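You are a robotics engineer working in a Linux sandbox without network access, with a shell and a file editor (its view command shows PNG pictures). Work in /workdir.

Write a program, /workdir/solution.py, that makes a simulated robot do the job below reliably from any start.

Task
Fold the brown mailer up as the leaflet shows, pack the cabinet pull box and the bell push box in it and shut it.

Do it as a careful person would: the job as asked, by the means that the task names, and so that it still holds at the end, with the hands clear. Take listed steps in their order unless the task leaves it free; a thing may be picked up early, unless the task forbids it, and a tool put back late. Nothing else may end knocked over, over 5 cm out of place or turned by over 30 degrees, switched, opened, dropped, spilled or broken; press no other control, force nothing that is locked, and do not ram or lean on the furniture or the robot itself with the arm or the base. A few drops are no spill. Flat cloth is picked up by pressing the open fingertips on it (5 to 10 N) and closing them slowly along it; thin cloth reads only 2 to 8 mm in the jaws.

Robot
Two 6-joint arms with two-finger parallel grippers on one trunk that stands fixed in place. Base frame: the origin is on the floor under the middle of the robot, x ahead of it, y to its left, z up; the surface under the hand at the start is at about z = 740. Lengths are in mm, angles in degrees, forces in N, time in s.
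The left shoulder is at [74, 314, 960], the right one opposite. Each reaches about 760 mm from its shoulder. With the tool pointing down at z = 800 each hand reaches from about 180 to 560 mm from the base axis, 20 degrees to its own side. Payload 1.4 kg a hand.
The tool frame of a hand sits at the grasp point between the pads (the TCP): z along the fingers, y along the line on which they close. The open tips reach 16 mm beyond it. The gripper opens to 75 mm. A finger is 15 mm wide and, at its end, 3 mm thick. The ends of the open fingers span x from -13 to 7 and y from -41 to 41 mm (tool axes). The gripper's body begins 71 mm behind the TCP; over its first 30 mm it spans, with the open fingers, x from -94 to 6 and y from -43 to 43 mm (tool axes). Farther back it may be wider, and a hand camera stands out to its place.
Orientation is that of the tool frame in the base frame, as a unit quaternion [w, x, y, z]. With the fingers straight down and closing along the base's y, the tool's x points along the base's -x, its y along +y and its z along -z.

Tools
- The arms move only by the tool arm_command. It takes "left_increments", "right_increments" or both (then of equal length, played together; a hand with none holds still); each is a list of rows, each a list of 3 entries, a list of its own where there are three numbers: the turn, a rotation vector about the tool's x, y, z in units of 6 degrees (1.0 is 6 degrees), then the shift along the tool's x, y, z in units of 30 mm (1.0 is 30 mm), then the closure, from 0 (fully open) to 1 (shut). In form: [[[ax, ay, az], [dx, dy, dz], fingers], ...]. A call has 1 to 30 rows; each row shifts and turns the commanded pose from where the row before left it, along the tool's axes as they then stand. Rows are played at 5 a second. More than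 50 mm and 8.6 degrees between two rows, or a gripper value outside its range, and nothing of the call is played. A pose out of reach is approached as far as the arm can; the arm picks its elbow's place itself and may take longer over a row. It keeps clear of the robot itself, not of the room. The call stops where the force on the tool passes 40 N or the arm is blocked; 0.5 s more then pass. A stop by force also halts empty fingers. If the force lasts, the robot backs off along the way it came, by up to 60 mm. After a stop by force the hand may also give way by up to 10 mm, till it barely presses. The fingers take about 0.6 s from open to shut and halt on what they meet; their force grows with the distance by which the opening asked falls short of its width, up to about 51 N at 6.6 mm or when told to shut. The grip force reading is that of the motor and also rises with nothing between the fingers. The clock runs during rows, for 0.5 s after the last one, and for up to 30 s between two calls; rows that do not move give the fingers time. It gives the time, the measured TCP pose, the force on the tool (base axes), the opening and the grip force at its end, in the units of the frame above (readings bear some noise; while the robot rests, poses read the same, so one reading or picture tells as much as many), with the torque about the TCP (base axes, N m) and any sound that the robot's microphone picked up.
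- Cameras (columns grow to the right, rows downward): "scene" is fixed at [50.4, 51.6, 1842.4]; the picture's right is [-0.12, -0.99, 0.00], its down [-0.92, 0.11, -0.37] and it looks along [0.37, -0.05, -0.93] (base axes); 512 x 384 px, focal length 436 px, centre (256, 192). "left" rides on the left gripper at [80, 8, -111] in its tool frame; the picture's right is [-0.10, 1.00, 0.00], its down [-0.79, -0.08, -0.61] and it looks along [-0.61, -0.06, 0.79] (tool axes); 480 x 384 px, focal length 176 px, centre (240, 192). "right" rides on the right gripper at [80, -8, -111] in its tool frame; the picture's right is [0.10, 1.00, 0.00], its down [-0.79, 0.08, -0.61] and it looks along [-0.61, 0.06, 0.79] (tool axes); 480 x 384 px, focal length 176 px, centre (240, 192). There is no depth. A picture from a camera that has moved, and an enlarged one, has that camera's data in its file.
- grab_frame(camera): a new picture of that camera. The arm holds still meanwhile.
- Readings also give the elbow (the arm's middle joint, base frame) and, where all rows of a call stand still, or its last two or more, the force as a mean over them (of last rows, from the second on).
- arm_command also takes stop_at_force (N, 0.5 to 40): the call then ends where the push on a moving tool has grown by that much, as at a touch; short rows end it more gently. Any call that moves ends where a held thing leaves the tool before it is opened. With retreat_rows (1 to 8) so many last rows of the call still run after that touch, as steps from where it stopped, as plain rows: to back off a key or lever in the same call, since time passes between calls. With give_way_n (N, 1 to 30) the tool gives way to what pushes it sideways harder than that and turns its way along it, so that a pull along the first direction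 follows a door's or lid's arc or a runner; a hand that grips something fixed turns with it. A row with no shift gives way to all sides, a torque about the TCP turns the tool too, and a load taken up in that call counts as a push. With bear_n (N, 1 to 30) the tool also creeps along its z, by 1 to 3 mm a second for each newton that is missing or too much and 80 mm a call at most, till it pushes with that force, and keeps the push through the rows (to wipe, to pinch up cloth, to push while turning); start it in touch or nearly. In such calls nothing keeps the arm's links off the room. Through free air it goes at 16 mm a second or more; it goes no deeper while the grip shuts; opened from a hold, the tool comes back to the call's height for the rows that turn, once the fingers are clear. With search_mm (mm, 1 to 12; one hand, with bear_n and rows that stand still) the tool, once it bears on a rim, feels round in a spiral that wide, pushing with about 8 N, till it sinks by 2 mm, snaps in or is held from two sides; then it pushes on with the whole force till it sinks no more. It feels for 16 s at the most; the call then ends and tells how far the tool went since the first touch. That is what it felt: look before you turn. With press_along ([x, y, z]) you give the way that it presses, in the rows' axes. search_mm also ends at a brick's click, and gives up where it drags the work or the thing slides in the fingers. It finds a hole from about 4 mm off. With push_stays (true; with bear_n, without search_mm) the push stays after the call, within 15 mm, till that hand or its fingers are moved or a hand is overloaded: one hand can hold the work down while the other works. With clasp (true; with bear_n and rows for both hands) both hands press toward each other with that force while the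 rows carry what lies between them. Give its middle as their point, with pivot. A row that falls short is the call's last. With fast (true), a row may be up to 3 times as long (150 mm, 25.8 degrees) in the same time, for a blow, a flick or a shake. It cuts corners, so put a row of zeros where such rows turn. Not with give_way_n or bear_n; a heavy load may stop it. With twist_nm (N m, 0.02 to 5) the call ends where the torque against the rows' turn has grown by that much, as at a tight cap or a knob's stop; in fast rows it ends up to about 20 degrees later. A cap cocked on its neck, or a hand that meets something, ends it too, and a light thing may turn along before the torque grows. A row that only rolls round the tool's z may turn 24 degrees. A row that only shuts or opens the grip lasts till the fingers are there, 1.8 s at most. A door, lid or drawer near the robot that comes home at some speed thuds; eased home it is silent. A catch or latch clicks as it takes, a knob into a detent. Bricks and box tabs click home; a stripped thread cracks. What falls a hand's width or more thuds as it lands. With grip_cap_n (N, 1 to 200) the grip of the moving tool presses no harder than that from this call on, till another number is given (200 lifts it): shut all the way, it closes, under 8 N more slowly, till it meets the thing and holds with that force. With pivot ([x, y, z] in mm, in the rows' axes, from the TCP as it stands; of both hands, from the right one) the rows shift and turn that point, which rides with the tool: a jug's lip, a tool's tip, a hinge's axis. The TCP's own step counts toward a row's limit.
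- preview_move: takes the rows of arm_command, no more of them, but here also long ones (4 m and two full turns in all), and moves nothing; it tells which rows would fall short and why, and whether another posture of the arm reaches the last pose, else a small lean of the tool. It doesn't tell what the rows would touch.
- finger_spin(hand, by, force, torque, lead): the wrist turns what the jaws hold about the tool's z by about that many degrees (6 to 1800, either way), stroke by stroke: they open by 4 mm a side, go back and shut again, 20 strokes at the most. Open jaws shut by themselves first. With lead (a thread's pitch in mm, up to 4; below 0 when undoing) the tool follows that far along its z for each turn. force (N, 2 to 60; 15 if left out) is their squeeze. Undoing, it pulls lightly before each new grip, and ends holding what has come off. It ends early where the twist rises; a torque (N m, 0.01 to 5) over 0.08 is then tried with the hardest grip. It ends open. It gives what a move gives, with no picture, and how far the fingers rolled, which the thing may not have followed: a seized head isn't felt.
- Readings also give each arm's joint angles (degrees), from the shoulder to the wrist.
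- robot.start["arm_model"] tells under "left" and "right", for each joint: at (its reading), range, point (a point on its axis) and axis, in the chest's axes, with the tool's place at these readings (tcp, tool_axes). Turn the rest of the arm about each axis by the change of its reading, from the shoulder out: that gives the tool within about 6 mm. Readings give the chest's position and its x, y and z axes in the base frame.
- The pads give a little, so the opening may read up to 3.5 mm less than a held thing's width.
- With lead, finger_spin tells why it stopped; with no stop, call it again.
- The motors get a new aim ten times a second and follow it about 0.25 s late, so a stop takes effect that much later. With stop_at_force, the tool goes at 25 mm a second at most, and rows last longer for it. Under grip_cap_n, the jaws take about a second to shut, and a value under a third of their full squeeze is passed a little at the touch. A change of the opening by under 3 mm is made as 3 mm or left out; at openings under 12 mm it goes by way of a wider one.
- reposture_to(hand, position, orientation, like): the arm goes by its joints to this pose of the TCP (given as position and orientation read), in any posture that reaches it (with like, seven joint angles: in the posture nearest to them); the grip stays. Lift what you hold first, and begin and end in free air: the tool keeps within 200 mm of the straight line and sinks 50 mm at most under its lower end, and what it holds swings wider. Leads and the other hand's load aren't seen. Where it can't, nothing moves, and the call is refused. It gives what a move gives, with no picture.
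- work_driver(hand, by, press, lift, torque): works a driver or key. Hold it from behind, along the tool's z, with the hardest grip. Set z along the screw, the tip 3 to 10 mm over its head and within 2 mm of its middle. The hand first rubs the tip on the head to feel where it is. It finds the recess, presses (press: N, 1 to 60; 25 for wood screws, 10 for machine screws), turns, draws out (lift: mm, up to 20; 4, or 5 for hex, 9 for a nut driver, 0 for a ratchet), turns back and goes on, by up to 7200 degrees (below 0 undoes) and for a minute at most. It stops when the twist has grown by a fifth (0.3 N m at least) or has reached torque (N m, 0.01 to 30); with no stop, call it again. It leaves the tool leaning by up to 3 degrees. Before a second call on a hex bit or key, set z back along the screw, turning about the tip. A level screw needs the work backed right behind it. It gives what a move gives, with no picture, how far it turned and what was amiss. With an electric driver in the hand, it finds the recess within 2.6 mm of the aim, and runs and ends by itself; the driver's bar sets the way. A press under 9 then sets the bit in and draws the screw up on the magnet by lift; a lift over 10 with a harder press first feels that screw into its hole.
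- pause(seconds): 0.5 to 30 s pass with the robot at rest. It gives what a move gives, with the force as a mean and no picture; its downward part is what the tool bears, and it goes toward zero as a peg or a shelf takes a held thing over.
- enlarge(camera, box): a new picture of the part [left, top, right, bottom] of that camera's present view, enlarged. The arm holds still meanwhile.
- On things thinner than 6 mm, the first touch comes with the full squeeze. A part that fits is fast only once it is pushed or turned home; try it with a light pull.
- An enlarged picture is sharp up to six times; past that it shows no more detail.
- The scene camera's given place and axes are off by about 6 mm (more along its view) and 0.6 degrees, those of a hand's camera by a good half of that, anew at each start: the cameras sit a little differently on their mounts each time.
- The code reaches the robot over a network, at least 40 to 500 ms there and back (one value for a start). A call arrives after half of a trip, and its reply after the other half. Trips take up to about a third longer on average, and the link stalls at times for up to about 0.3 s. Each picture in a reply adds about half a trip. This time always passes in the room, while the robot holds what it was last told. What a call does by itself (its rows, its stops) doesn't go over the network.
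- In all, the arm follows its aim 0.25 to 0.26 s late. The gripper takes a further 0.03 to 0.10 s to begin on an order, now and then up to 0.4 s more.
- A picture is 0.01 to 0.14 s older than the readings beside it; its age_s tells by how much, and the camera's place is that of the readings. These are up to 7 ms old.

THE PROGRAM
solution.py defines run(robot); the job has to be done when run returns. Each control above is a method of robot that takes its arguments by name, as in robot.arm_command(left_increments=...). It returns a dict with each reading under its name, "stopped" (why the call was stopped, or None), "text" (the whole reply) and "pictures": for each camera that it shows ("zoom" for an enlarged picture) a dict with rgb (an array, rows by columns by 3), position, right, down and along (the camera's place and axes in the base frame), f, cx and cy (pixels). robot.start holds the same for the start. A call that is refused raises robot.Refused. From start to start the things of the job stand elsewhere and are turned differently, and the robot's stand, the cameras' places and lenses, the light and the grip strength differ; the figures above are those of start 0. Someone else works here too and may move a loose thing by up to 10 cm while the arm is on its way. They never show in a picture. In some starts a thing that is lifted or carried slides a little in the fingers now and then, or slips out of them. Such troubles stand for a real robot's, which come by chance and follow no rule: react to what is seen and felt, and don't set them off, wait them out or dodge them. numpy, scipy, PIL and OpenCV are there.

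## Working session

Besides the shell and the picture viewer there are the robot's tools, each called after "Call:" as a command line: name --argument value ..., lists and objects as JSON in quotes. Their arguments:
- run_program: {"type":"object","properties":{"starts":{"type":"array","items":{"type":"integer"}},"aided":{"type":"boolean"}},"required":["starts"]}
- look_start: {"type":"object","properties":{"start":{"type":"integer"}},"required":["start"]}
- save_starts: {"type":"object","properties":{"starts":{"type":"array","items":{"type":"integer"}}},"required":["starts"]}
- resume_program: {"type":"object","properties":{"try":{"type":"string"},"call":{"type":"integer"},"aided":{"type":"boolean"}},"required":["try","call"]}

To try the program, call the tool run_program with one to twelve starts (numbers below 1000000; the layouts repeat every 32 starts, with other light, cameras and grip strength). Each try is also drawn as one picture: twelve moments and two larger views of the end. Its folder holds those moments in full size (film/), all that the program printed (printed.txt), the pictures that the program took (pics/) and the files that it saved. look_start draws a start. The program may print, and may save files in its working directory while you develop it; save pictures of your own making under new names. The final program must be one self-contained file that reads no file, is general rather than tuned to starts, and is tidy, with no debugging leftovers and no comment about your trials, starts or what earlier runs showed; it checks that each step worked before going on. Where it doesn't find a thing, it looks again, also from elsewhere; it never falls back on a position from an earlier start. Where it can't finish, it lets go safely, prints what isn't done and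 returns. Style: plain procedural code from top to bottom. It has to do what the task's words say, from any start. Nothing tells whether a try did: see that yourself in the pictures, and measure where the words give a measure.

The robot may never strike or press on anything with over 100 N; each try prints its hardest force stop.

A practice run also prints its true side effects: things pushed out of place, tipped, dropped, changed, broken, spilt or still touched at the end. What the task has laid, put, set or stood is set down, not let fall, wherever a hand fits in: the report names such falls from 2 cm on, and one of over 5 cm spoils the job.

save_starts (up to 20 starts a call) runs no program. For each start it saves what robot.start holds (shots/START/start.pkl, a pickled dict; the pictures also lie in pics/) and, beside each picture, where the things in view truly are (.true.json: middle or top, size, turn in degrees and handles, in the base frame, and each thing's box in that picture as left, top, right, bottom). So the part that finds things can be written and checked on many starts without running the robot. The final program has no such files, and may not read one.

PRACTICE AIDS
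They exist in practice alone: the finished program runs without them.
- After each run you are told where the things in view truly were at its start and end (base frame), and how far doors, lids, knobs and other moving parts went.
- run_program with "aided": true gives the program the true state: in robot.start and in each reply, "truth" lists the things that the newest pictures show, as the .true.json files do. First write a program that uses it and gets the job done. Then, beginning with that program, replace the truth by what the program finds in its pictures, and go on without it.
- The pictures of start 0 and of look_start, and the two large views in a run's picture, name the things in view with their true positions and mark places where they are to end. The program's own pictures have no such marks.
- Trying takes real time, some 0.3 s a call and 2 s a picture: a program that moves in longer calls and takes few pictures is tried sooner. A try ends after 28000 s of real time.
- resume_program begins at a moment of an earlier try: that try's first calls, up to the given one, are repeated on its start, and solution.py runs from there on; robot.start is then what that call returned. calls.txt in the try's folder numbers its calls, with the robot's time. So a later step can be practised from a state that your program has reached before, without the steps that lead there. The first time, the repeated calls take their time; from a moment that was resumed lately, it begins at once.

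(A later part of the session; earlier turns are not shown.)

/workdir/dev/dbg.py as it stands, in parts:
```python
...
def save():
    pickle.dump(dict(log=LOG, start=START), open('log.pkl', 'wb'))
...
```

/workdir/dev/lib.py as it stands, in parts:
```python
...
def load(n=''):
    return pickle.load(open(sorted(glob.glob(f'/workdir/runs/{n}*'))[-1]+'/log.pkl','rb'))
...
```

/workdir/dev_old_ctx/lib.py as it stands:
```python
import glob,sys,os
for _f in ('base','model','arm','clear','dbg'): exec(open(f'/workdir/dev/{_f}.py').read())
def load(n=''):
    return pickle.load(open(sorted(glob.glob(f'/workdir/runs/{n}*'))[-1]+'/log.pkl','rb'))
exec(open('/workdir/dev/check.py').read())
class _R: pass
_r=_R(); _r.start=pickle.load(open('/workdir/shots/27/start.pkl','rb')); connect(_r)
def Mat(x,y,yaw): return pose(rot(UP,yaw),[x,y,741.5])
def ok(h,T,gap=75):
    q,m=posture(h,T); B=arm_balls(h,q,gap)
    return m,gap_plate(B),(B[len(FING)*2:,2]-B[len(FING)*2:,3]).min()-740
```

View /tmp/m231.png

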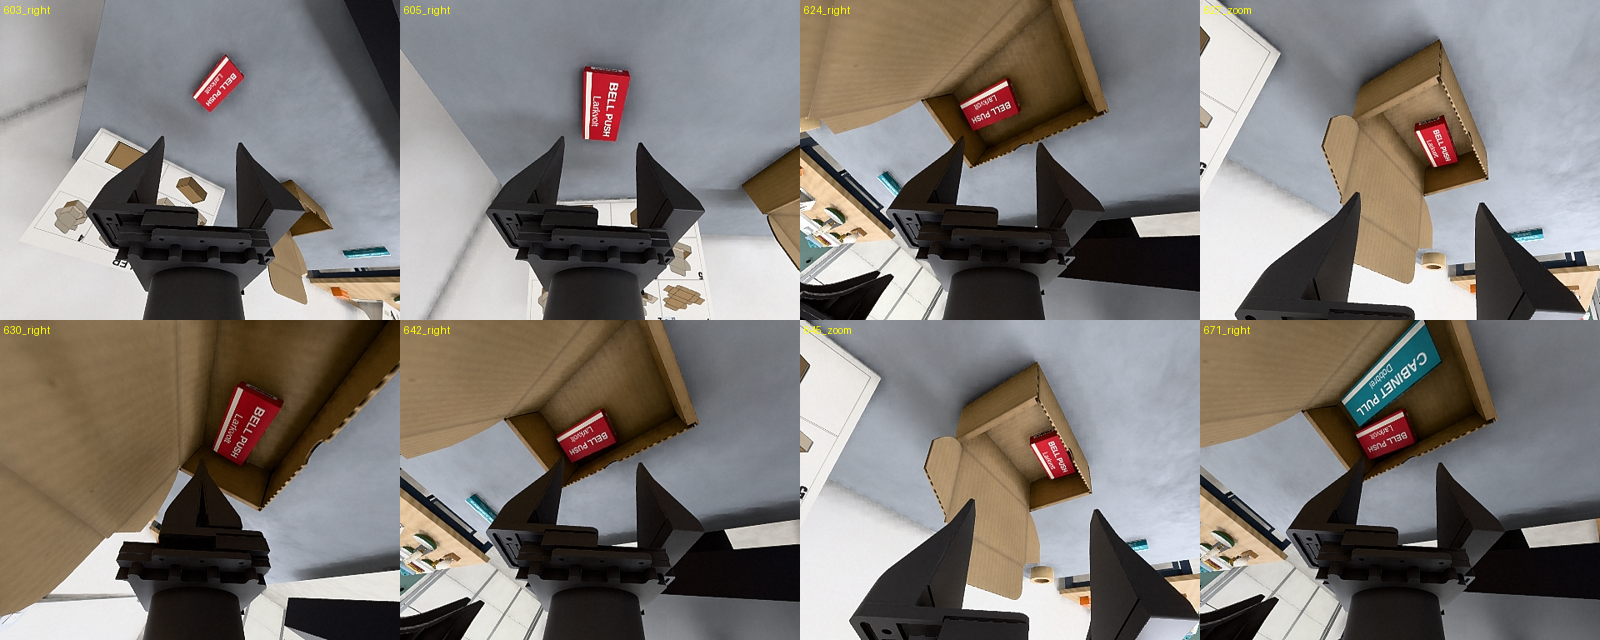

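```bash
cd /workdir && sed -n 1,150p dev/sight.py; for n in 600 627 645; do cat runs/068_start231/pics/${n}_zoom.json | tr -d '\n ' | cut -c1-330; echo; done
```

```text
# ---------------------------------------------------------------- pictures
table_colour = {}


def camera_pose(view, offset=None, mount=None):
    """True pose of the camera that took a view, by the arm's calibration."""
    hand = view['camera']
    if hand not in HANDS:
        return view['given']
    q = view['joints'] + joint_error(hand, view['joints'], offset)
    return forward(hand, q)[0] @ view['mount'] @ twist(arms[hand]['mount'] if mount is None else mount)


def to_pixels(view, points):
    q = apply(inv(view['pose']), points)
    return q[..., :2] / np.maximum(q[..., 2:], 1e-3) * view['f'] + view['centre']


def sample(image, uv):
    uv = np.clip(uv, -9, 999).astype(np.float32)
    return cv2.remap(image, uv.reshape(len(uv), -1, 2), None, cv2.INTER_LINEAR).reshape(uv.shape[:-1] + image.shape[2:])


def tints(rgb, grey):
    """Red against blue, green against both and brightness, all measured against the table's grey."""
    r, g, b = np.moveaxis((rgb + 4) / (grey + 4), -1, 0)
    return (r - b) / (r + g + b), (g - (r + b) / 2) / (r + g + b), (r + g + b) / 3


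def make_view(camera, pic):
    """A picture with its camera's pose and, for each colour, a map: 1 that colour, -1 another, 0 hidden."""
    view = dict(camera=camera, given=given_pose(pic), f=pic['f'], centre=np.array([pic['cx'], pic['cy']]) - 0.5)
    if camera in HANDS:
        view.update(joints=read_joints(camera), mount=inv(read_pose(camera)) @ view['given'])
    view['pose'] = camera_pose(view)
    rgb = cv2.GaussianBlur(pic['rgb'].astype(np.float32), (0, 0), 0.8)
    rows, columns = rgb.shape[:2]
    eye, coarse = view['pose'][:3, 3], grid(range(2, rows, 4), range(2, columns, 4))
    rays = np.c_[(coarse[:, ::-1] - view['centre']) / view['f'], np.ones(len(coarse))] @ view['pose'][:3, :3].T
    rays /= np.linalg.norm(rays, axis=1, keepdims=True)
    balls = np.vstack([arm_balls(h, read_joints(h) + arms[h]['offset'], last[h + '_finger_gap']) for h in HANDS]) - [*eye, 0]
    far, radius = np.linalg.norm(balls[:, :3], axis=1), np.maximum(balls[:, 3] + 4, 11)
    hidden = (rays @ balls[:, :3].T > np.sqrt(np.maximum(far ** 2 - radius ** 2, 0)))[:, far > radius + 35].any(1)
    ground = eye + rays * (eye[2] - TABLE) / np.maximum(-rays[:, 2:], 1e-3)
    table = rgb[2::4, 2::4].reshape(-1, 3)[~hidden & (np.abs(ground[:, :2] - [500, 0]) < [270, 620]).all(1)]
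    grey = table_colour.get(camera, np.full(3, 120, np.float32))
    for spread in (0.08, 0.05):
        warm, green, light = tints(table, grey)
        plain = (np.abs(warm) < spread) & (np.abs(green) < spread) & (light > 0.35)
        if plain.sum() > 200:
            grey = table_colour[camera] = np.median(table[plain], 0)
    warm, green, light = tints(rgb, grey)
    ramp = lambda value, low, high: np.clip((value - low) / (high - low), 0, 1)
    clear = cv2.resize(np.float32(~hidden).reshape(-1, len(range(2, columns, 4))), (columns, rows))
    red, teal = ramp(-green, 0.04, 0.1) * ramp(warm, 0.08, 0.16), ramp(-warm, 0.06, 0.14)
    card = ramp(warm, 0.05, 0.13) * (1 - red)
    plain = (1 - np.maximum(card, np.maximum(red, teal))) * ramp(light, 0.3, 0.45)
    paper = ramp(light, 1.12, 1.3)
    filled = lambda share: cv2.morphologyEx(share, cv2.MORPH_CLOSE, np.ones((9, 9)))
    view.update(card=(card - plain) * clear, paper=plain * (2 * paper - 1) * clear,
                red=(filled(red) - (1 - filled(red)) * (card + plain * (1 - paper))) * clear,
                teal=(filled(teal) - (1 - filled(teal)) * (card + plain * (1 - paper))) * clear,
                layers=np.dstack([card, warm * light, np.log(light + 0.08), clear]))
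    return view


def take(camera, around=None):
    """A new view; a hand camera's is enlarged to what lies around the given points."""
    if around is None:
        return make_view(camera, picture(camera))
    eye = dict(pose=tool_pose(camera) @ arms[camera]['camera'], f=robot.start['pictures'][camera]['f'], centre=[240, 192])
    uv = np.clip(to_pixels(eye, around), 0, [480, 384])
    half = np.array([5, 4]) * int(np.clip((np.ptp(uv, axis=0) / [10, 8]).max() + 5, 16, 48))
    middle = np.clip((uv.min(0) + uv.max(0)) // 2, half, [480, 384] - half)
    return make_view(camera, picture(camera, [int(v) for v in (*middle - half, *middle + half)]))


# ---------------------------------------------------------------- finding things
def best_pose(views, colour, points, T, reach, turn, step, signs=1, doubt=1.0):
    """The pose near T at which most of a thing's points show its colour, and that share (-1 to 1)."""
    spin = np.degrees(step / np.hypot(*points[:, :2].T).max()) * 1.4
    while True:
        span = lambda limit, by: np.arange(-int(limit / by), int(limit / by) + 1) * by
        shifts, turns = grid(span(reach, step), span(reach, step), [0]), span(turn, spin)
        score = np.zeros((len(turns), len(shifts)))
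        for view in views:
            blur = 0.5 * step * view['f'] / np.linalg.norm(view['pose'][:3, 3] - T[:3, 3])
            image = cv2.GaussianBlur(np.maximum(view[colour], -doubt), (0, 0), max(blur, 1))
            for k, yaw in enumerate(turns):
                spots = np.float32(apply(nudged(T, 0, 0, yaw), points) + shifts[:, None])
                score[k] += (sample(image, to_pixels(view, spots)) * signs).mean(1)
        k, j = np.unravel_index(score.argmax(), score.shape)
        T = nudged(T, *shifts[j, :2], turns[k])
        if step < 1.5:
            return T, score.max() / len(views)
        reach, turn, step, spin = 1.5 * step, 1.5 * spin, step / 2.5, spin / 2.5


def best_outline(views, M, reach, turn, step):
    """The pose near M at which the mailer's outline covers the most card and the least table."""
    outlines = [apply(F, np.pad(PANELS[name][3], ((0, 0), (0, 1)))) for name, F in panel_frames(folds).items()]
    corners, ends = np.vstack(outlines), np.cumsum([len(outline) for outline in outlines])[:-1]
    cards = [cv2.resize(view['card'], None, fx=1 / 6, fy=1 / 6, interpolation=cv2.INTER_AREA) for view in views]

    def score(T):
        total = 0
        for view, card in zip(views, cards):
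            mask = np.zeros(card.shape, np.uint8)
            for polygon in np.split(np.int32(np.clip(to_pixels(view, apply(T, corners)) / 6 - 0.42, -500, 500) * 16), ends):
                cv2.fillPoly(mask, [polygon], 1, shift=4)
            total += card[mask > 0].sum() / view['f'] ** 2
        return total
    span = lambda limit, by: np.arange(-int(limit / by), int(limit / by) + 1) * by
    best = [M]
    while step > 2:
        steps = grid(span(reach, step), span(reach, step), span(turn, step / 2))
        best = sorted((nudged(T, *d) for T in best for d in steps), key=score)[-4:]
        reach, turn, step = step / 2, step / 4, step / 2
    return best[-1]


def visible_edges(view, poses):
    """The edge points of the mailer that a view should show, with their pixels and outward normals there."""
    eye = view['pose'][:3, 3]
    P = placed(poses, RIM_PANEL, RIM_AT)
    out = placed(poses, RIM_PANEL, RIM_AT + RIM_OUT) - P
    normal = poses[RIM_PANEL, :3, 2]
    inner = first_hit(poses, eye, P - 2.5 * out)[0]
    beyond, far = first_hit(poses, eye, P + 3.5 * out)
    flush = (np.abs((normal * poses[beyond, :3, 2]).sum(1)) > 0.85) & (np.abs(far - 1) < 0.02)
    side = np.sign(((eye - P) * normal).sum(1) * ((P - eye) * out).sum(1))
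    P = P + (side * CARD / 2 * (beyond < 0))[:, None] * normal
    uv = to_pixels(view, P)
    keep = (inner == RIM_PANEL) & ~flush & (np.abs(uv - [240, 192]) < [236, 188]).all(1)
    P, uv, out = P[keep], uv[keep], out[keep]
    along = to_pixels(view, P + np.cross(normal[keep], out)) - uv
    scale = view['f'] / apply(inv(view['pose']), P)[:, 2]
    length = np.linalg.norm(along, axis=1) + 1e-9
    across = along[:, ::-1] * [1, -1] / length[:, None]
    across *= np.sign(((to_pixels(view, P + out) - uv) * across).sum(1))[:, None]
    return dict(P=P, uv=uv, across=across, scale=scale, panel=RIM_PANEL[keep], outer=beyond[keep] < 0,
                weight=np.minimum(length / scale, 1))


def match_edges(view, poses, reach):
    """Adds how far out (mm) the picture's edge lies from each expected one, and how plain it is (0 to 1)."""
    edges = visible_edges(view, poses)
    if not len(edges['P']):
{"position":[293.1,-227.7,1062.4],"right":[-0.8458,0.5335,-0.0001],"down":[0.2224,0.3527,0.9089],"along":[0.485,0.7687,-0.4169],"f":282.0,"cx":262.4,"cy":275.2,"age_s":0.047}

{"position":[295.7,-230.7,1060.8],"right":[-0.8468,0.5318,-0.0038],"down":[0.2157,0.3501,0.9115],"along":[0.4861,0.7711,-0.4112],"f":282.0,"cx":260.8,"cy":276.8,"age_s":0.05}

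{"position":[285.3,-232.0,1059.2],"right":[-0.8494,0.5265,0.0359],"down":[0.258,0.3551,0.8985],"along":[0.4604,0.7724,-0.4375],"f":282.0,"cx":278.4,"cy":260.8,"age_s":0.04}
```

```bash
cd /workdir && python3 - <<'P'
from PIL import Image, ImageDraw
d='runs/068_start231/pics/'
a,b=(Image.open(d+n+'.png').convert('RGB') for n in ('600_zoom','627_zoom'))
im=Image.new('RGB',(2*a.width,a.height)); im.paste(a,(0,0)); im.paste(b,(a.width,0)); im.thumbnail((1300,600)); im.save('/tmp/m231.png')
P
cat t3.py 2>/dev/null || cat dev/t3.py
```

```text
exec(open('/workdir/dev/lib.py').read())
import time
def setup(e):
    folds.update(e['folds']); loose.clear(); loose.update(e['loose']); fast.clear(); fast.update(e['fast']); world.update(e['world']); things.clear(); things.update(e['things'])
    for h in HANDS: arms[h]['offset'],arms[h]['mount']=e['cal'][h]
def pic(e): return dict(e['pic'],rgb=cv2.imdecode(e['png'],1)[...,::-1])
def view(e):
    setup(e); last.update(e['state']); return make_view(e['cam'],pic(e))
def opened(run):
    L=load(run); st=L['start']
    class R: start=st
    connect(R); return L['log']
```

View /tmp/m231.png

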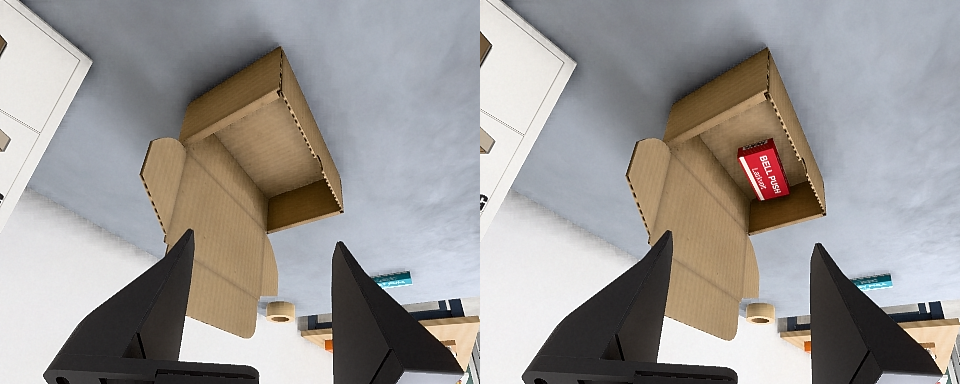

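```bash
cd /workdir && ls runs/068_start232/film; ls runs/068_start232/pics | grep png | tail -32 | tr '\n' ' '; python3 - <<'P'
import re,numpy as np
# box places in the mailer frame at the end of run 068
D={224:((437,-24,-85),(474,-21),(424,-31)),225:((422,-13,-87),(459,-15),(411,-23)),227:((430,-23,-88),(467,-27),(419,-32)),236:((439,-27,-88),(474,-31),(425,-37)),240:((440,-9,-86),(474,-9),(426,-14)),243:((416,-17,-90),(453,-22),(405,-23)),247:((436,-32,-85),(472,-30),(425,-40)),251:((388,-20,-93),(425,-28),(377,-28)),254:((424,-26,-83),(463,-32),(415,-36))}
for k,(m,*b) in D.items():
    a=np.radians(m[2]); R=np.array([[np.cos(a),np.sin(a)],[-np.sin(a),np.cos(a)]])
    print(k,[(R@(np.array(p)-m[:2])).round().tolist() for p in b])
P
```

```text
00_0s.png
01_53s.png
02_97s.png
03_161s.png
04_251s.png
05_407s.png
06_562s.png
07_771s.png
08_950s.png
09_1171s.png
10_1370s.png
11_1667s.png
664_right.png 666_zoom.png 667_zoom.png 671_left.png 673_left.png 693_right.png 695_zoom.png 696_zoom.png 699_left.png 724_right.png 726_zoom.png 727_zoom.png 730_right.png 741_zoom.png 744_zoom.png 764_zoom.png 766_zoom.png 795_zoom.png 796_zoom.png 799_left.png 811_zoom.png 813_zoom.png 831_zoom.png 833_zoom.png 844_zoom.png 845_zoom.png 848_right.png 860_zoom.png 861_zoom.png 864_right.png 904_zoom.png 905_zoom.png 224 [[0.0, 37.0], [6.0, -14.0]]
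225 [[4.0, 37.0], [9.0, -12.0]]
227 [[5.0, 37.0], [9.0, -11.0]]
236 [[5.0, 35.0], [10.0, -14.0]]
240 [[2.0, 34.0], [4.0, -14.0]]
243 [[5.0, 37.0], [6.0, -11.0]]
247 [[1.0, 36.0], [7.0, -12.0]]
251 [[6.0, 37.0], [9.0, -11.0]]
254 [[11.0, 38.0], [9.0, -10.0]]
```

View /workdir/runs/068_start232/film.png

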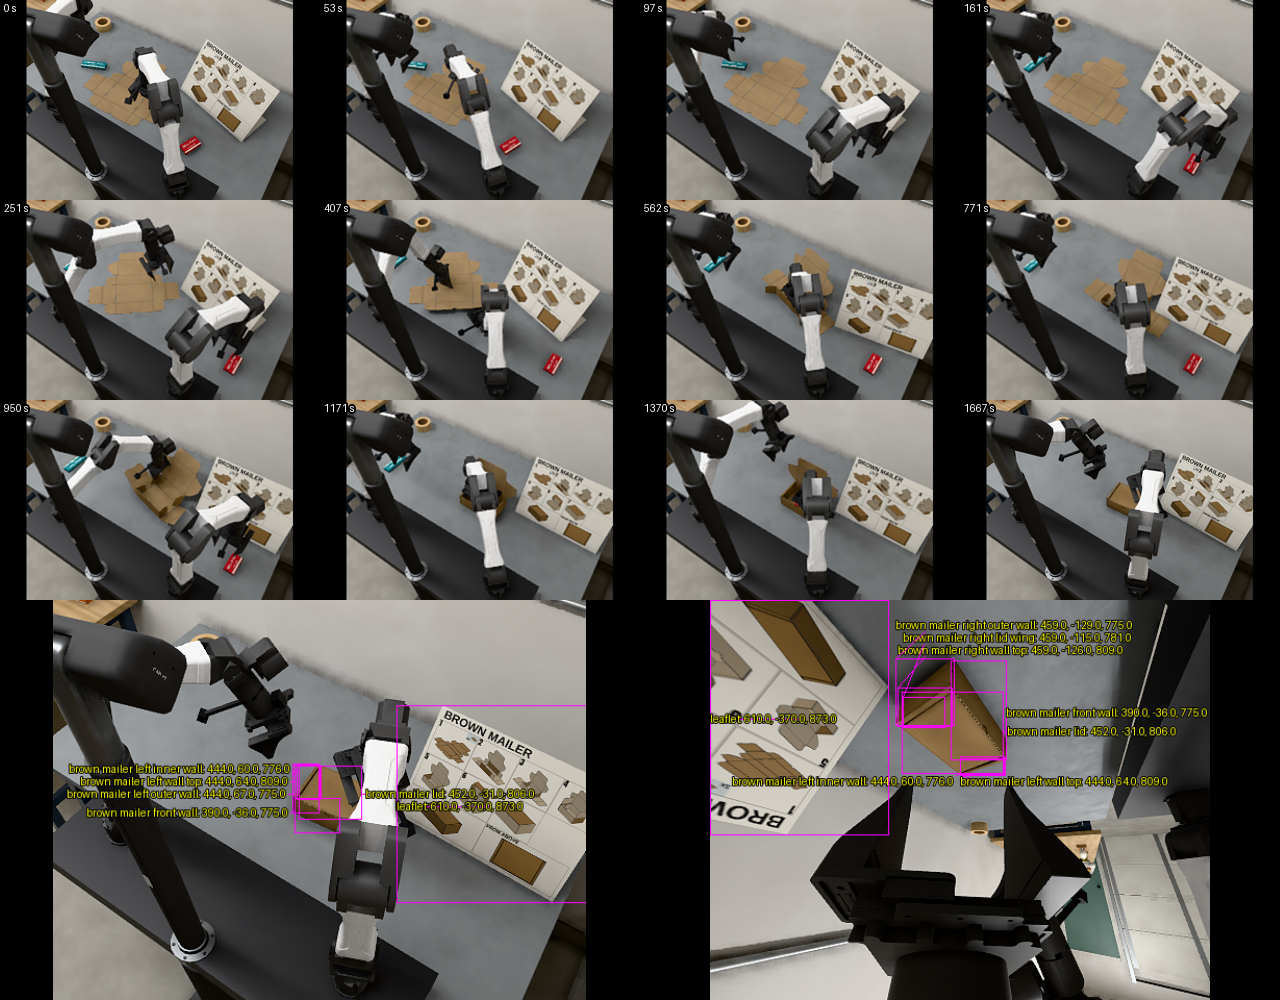

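```bash
cd /workdir && python3 -c "
import json;L=json.load(open('dev/leaflets.json'));print(L['8'])
import glob
for f in glob.glob('shots/8/pics/*.true.json'):
    for t in json.load(open(f))['things']:
        if t['name']=='leaflet': print(t)
" | head -3; awk '$2>395 && $2<570' runs/068_start232/calls.txt | awk '{printf "%s %s %s | ", $1,$2,substr($4,1,3)}'; echo; ls runs/068_start232/pics | grep png | awk -F_ '$1>190 && $1<330' | tr '\n' ' '
```

```text
[597.0, -255.0, -107]
176 395.6 arm | 177 398.2 arm | 178 404.8 arm | 179 406.2 arm | 180 407.4 arm | 181 408.6 arm | 182 409.8 arm | 183 410.9 arm | 184 413.1 arm | 185 414.5 arm | 186 415.9 arm | 187 417.5 arm | 188 419.2 arm | 189 420.6 arm | 190 422.1 arm | 191 428.9 arm | 192 432.5 arm | 193 434.4 arm | 194 436.6 arm | 195 438.9 arm | 196 440.6 arm | 197 445.5 arm | 198 445.8 enl | 199 446.3 enl | 200 449.7 arm | 201 452.4 arm | 202 452.8 gra | 203 455.2 arm | 204 456.3 arm | 205 458.9 arm | 206 462.3 arm | 207 464.1 arm | 208 465.3 arm | 209 468.3 arm | 210 470.3 arm | 211 472.1 arm | 212 473.8 arm | 213 475.4 arm | 214 477.0 arm | 215 479.1 arm | 216 481.1 arm | 217 482.5 arm | 218 484.8 arm | 219 486.0 arm | 220 488.0 arm | 221 492.4 arm | 222 499.1 arm | 223 504.6 arm | 224 505.8 arm | 225 507.6 arm | 226 509.5 arm | 227 514.6 arm | 228 514.9 enl | 229 515.4 enl | 230 520.7 arm | 231 523.3 arm | 232 523.6 gra | 233 525.8 arm | 234 526.9 arm | 235 528.1 arm | 236 529.3 arm | 237 530.5 arm | 238 532.6 arm | 239 537.3 arm | 240 538.2 arm | 241 539.8 arm | 242 541.4 arm | 243 545.1 arm | 244 545.4 enl | 245 545.8 enl | 246 549.8 arm | 247 552.3 arm | 248 552.5 gra | 249 554.7 arm | 250 555.9 arm | 251 557.1 arm | 252 558.2 arm | 253 559.4 arm | 254 561.8 arm | 255 564.0 arm | 256 565.4 arm | 257 567.0 arm | 258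 567.9 arm | 259 569.5 arm | 
204_zoom.png 205_zoom.png 209_left.png 235_zoom.png 236_zoom.png 240_right.png 268_zoom.png 269_zoom.png 272_left.png 285_zoom.png 286_zoom.png 289_right.png 305_zoom.png 306_zoom.png 309_left.png 
```

```bash
cd /workdir && ls && ls dev && cmp solution.py dev/final_068.py && echo same && wc -l dev/*.py | tail -30
```

```text
__pycache__
b.sh
d.sh
dev
dev_old_ctx
dry.py
film.py
final.py
p.sh
pics
q.sh
rect.py
runs
sheet.py
shots
solution.py
start0
t.py
t2.py
t3.py
t4.py
tab.py
aid.py
arm.py
base.py
cal11.pkl
cal15.pkl
cal2.py
cal27.pkl
calstudy.py
check.py
clear.py
dbg.py
e1.py
e10.py
e11.py
e12.py
e13.py
e14.py
e15.py
e16.py
e17.py
e18.py
e19.py
e2.py
e20.py
e21.py
e22.py
e23.py
e24.py
e25.py
e3.py
e4.py
e5.py
e6.py
e7.py
e8.py
e9.py
final_064.py
final_068.py
flatfit.py
fric.py
job.py
job_054.py
job_056.py
job_057.py
job_058.py
job_059.py
job_060.py
job_061.py
job_064.py
job_old.py
leaflets.json
lib.py
model.py
motion.py
sight.py
sight_056.py
sight_057.py
sight_058.py
sight_061.py
same
    19 dev/e3.py
    30 dev/e4.py
    11 dev/e5.py
    36 dev/e6.py
    30 dev/e7.py
    42 dev/e8.py
    38 dev/e9.py
  2002 dev/final_064.py
  2025 dev/final_068.py
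    48 dev/flatfit.py
    27 dev/fric.py
  1074 dev/job.py
   873 dev/job_054.py
   855 dev/job_056.py
   906 dev/job_057.py
   930 dev/job_058.py
   967 dev/job_059.py
   975 dev/job_060.py
   979 dev/job_061.py
  1049 dev/job_064.py
   482 dev/job_old.py
    30 dev/lib.py
   108 dev/model.py
    67 dev/motion.py
   405 dev/sight.py
   366 dev/sight_056.py
   369 dev/sight_057.py
   395 dev/sight_058.py
   402 dev/sight_061.py
 16604 total
```

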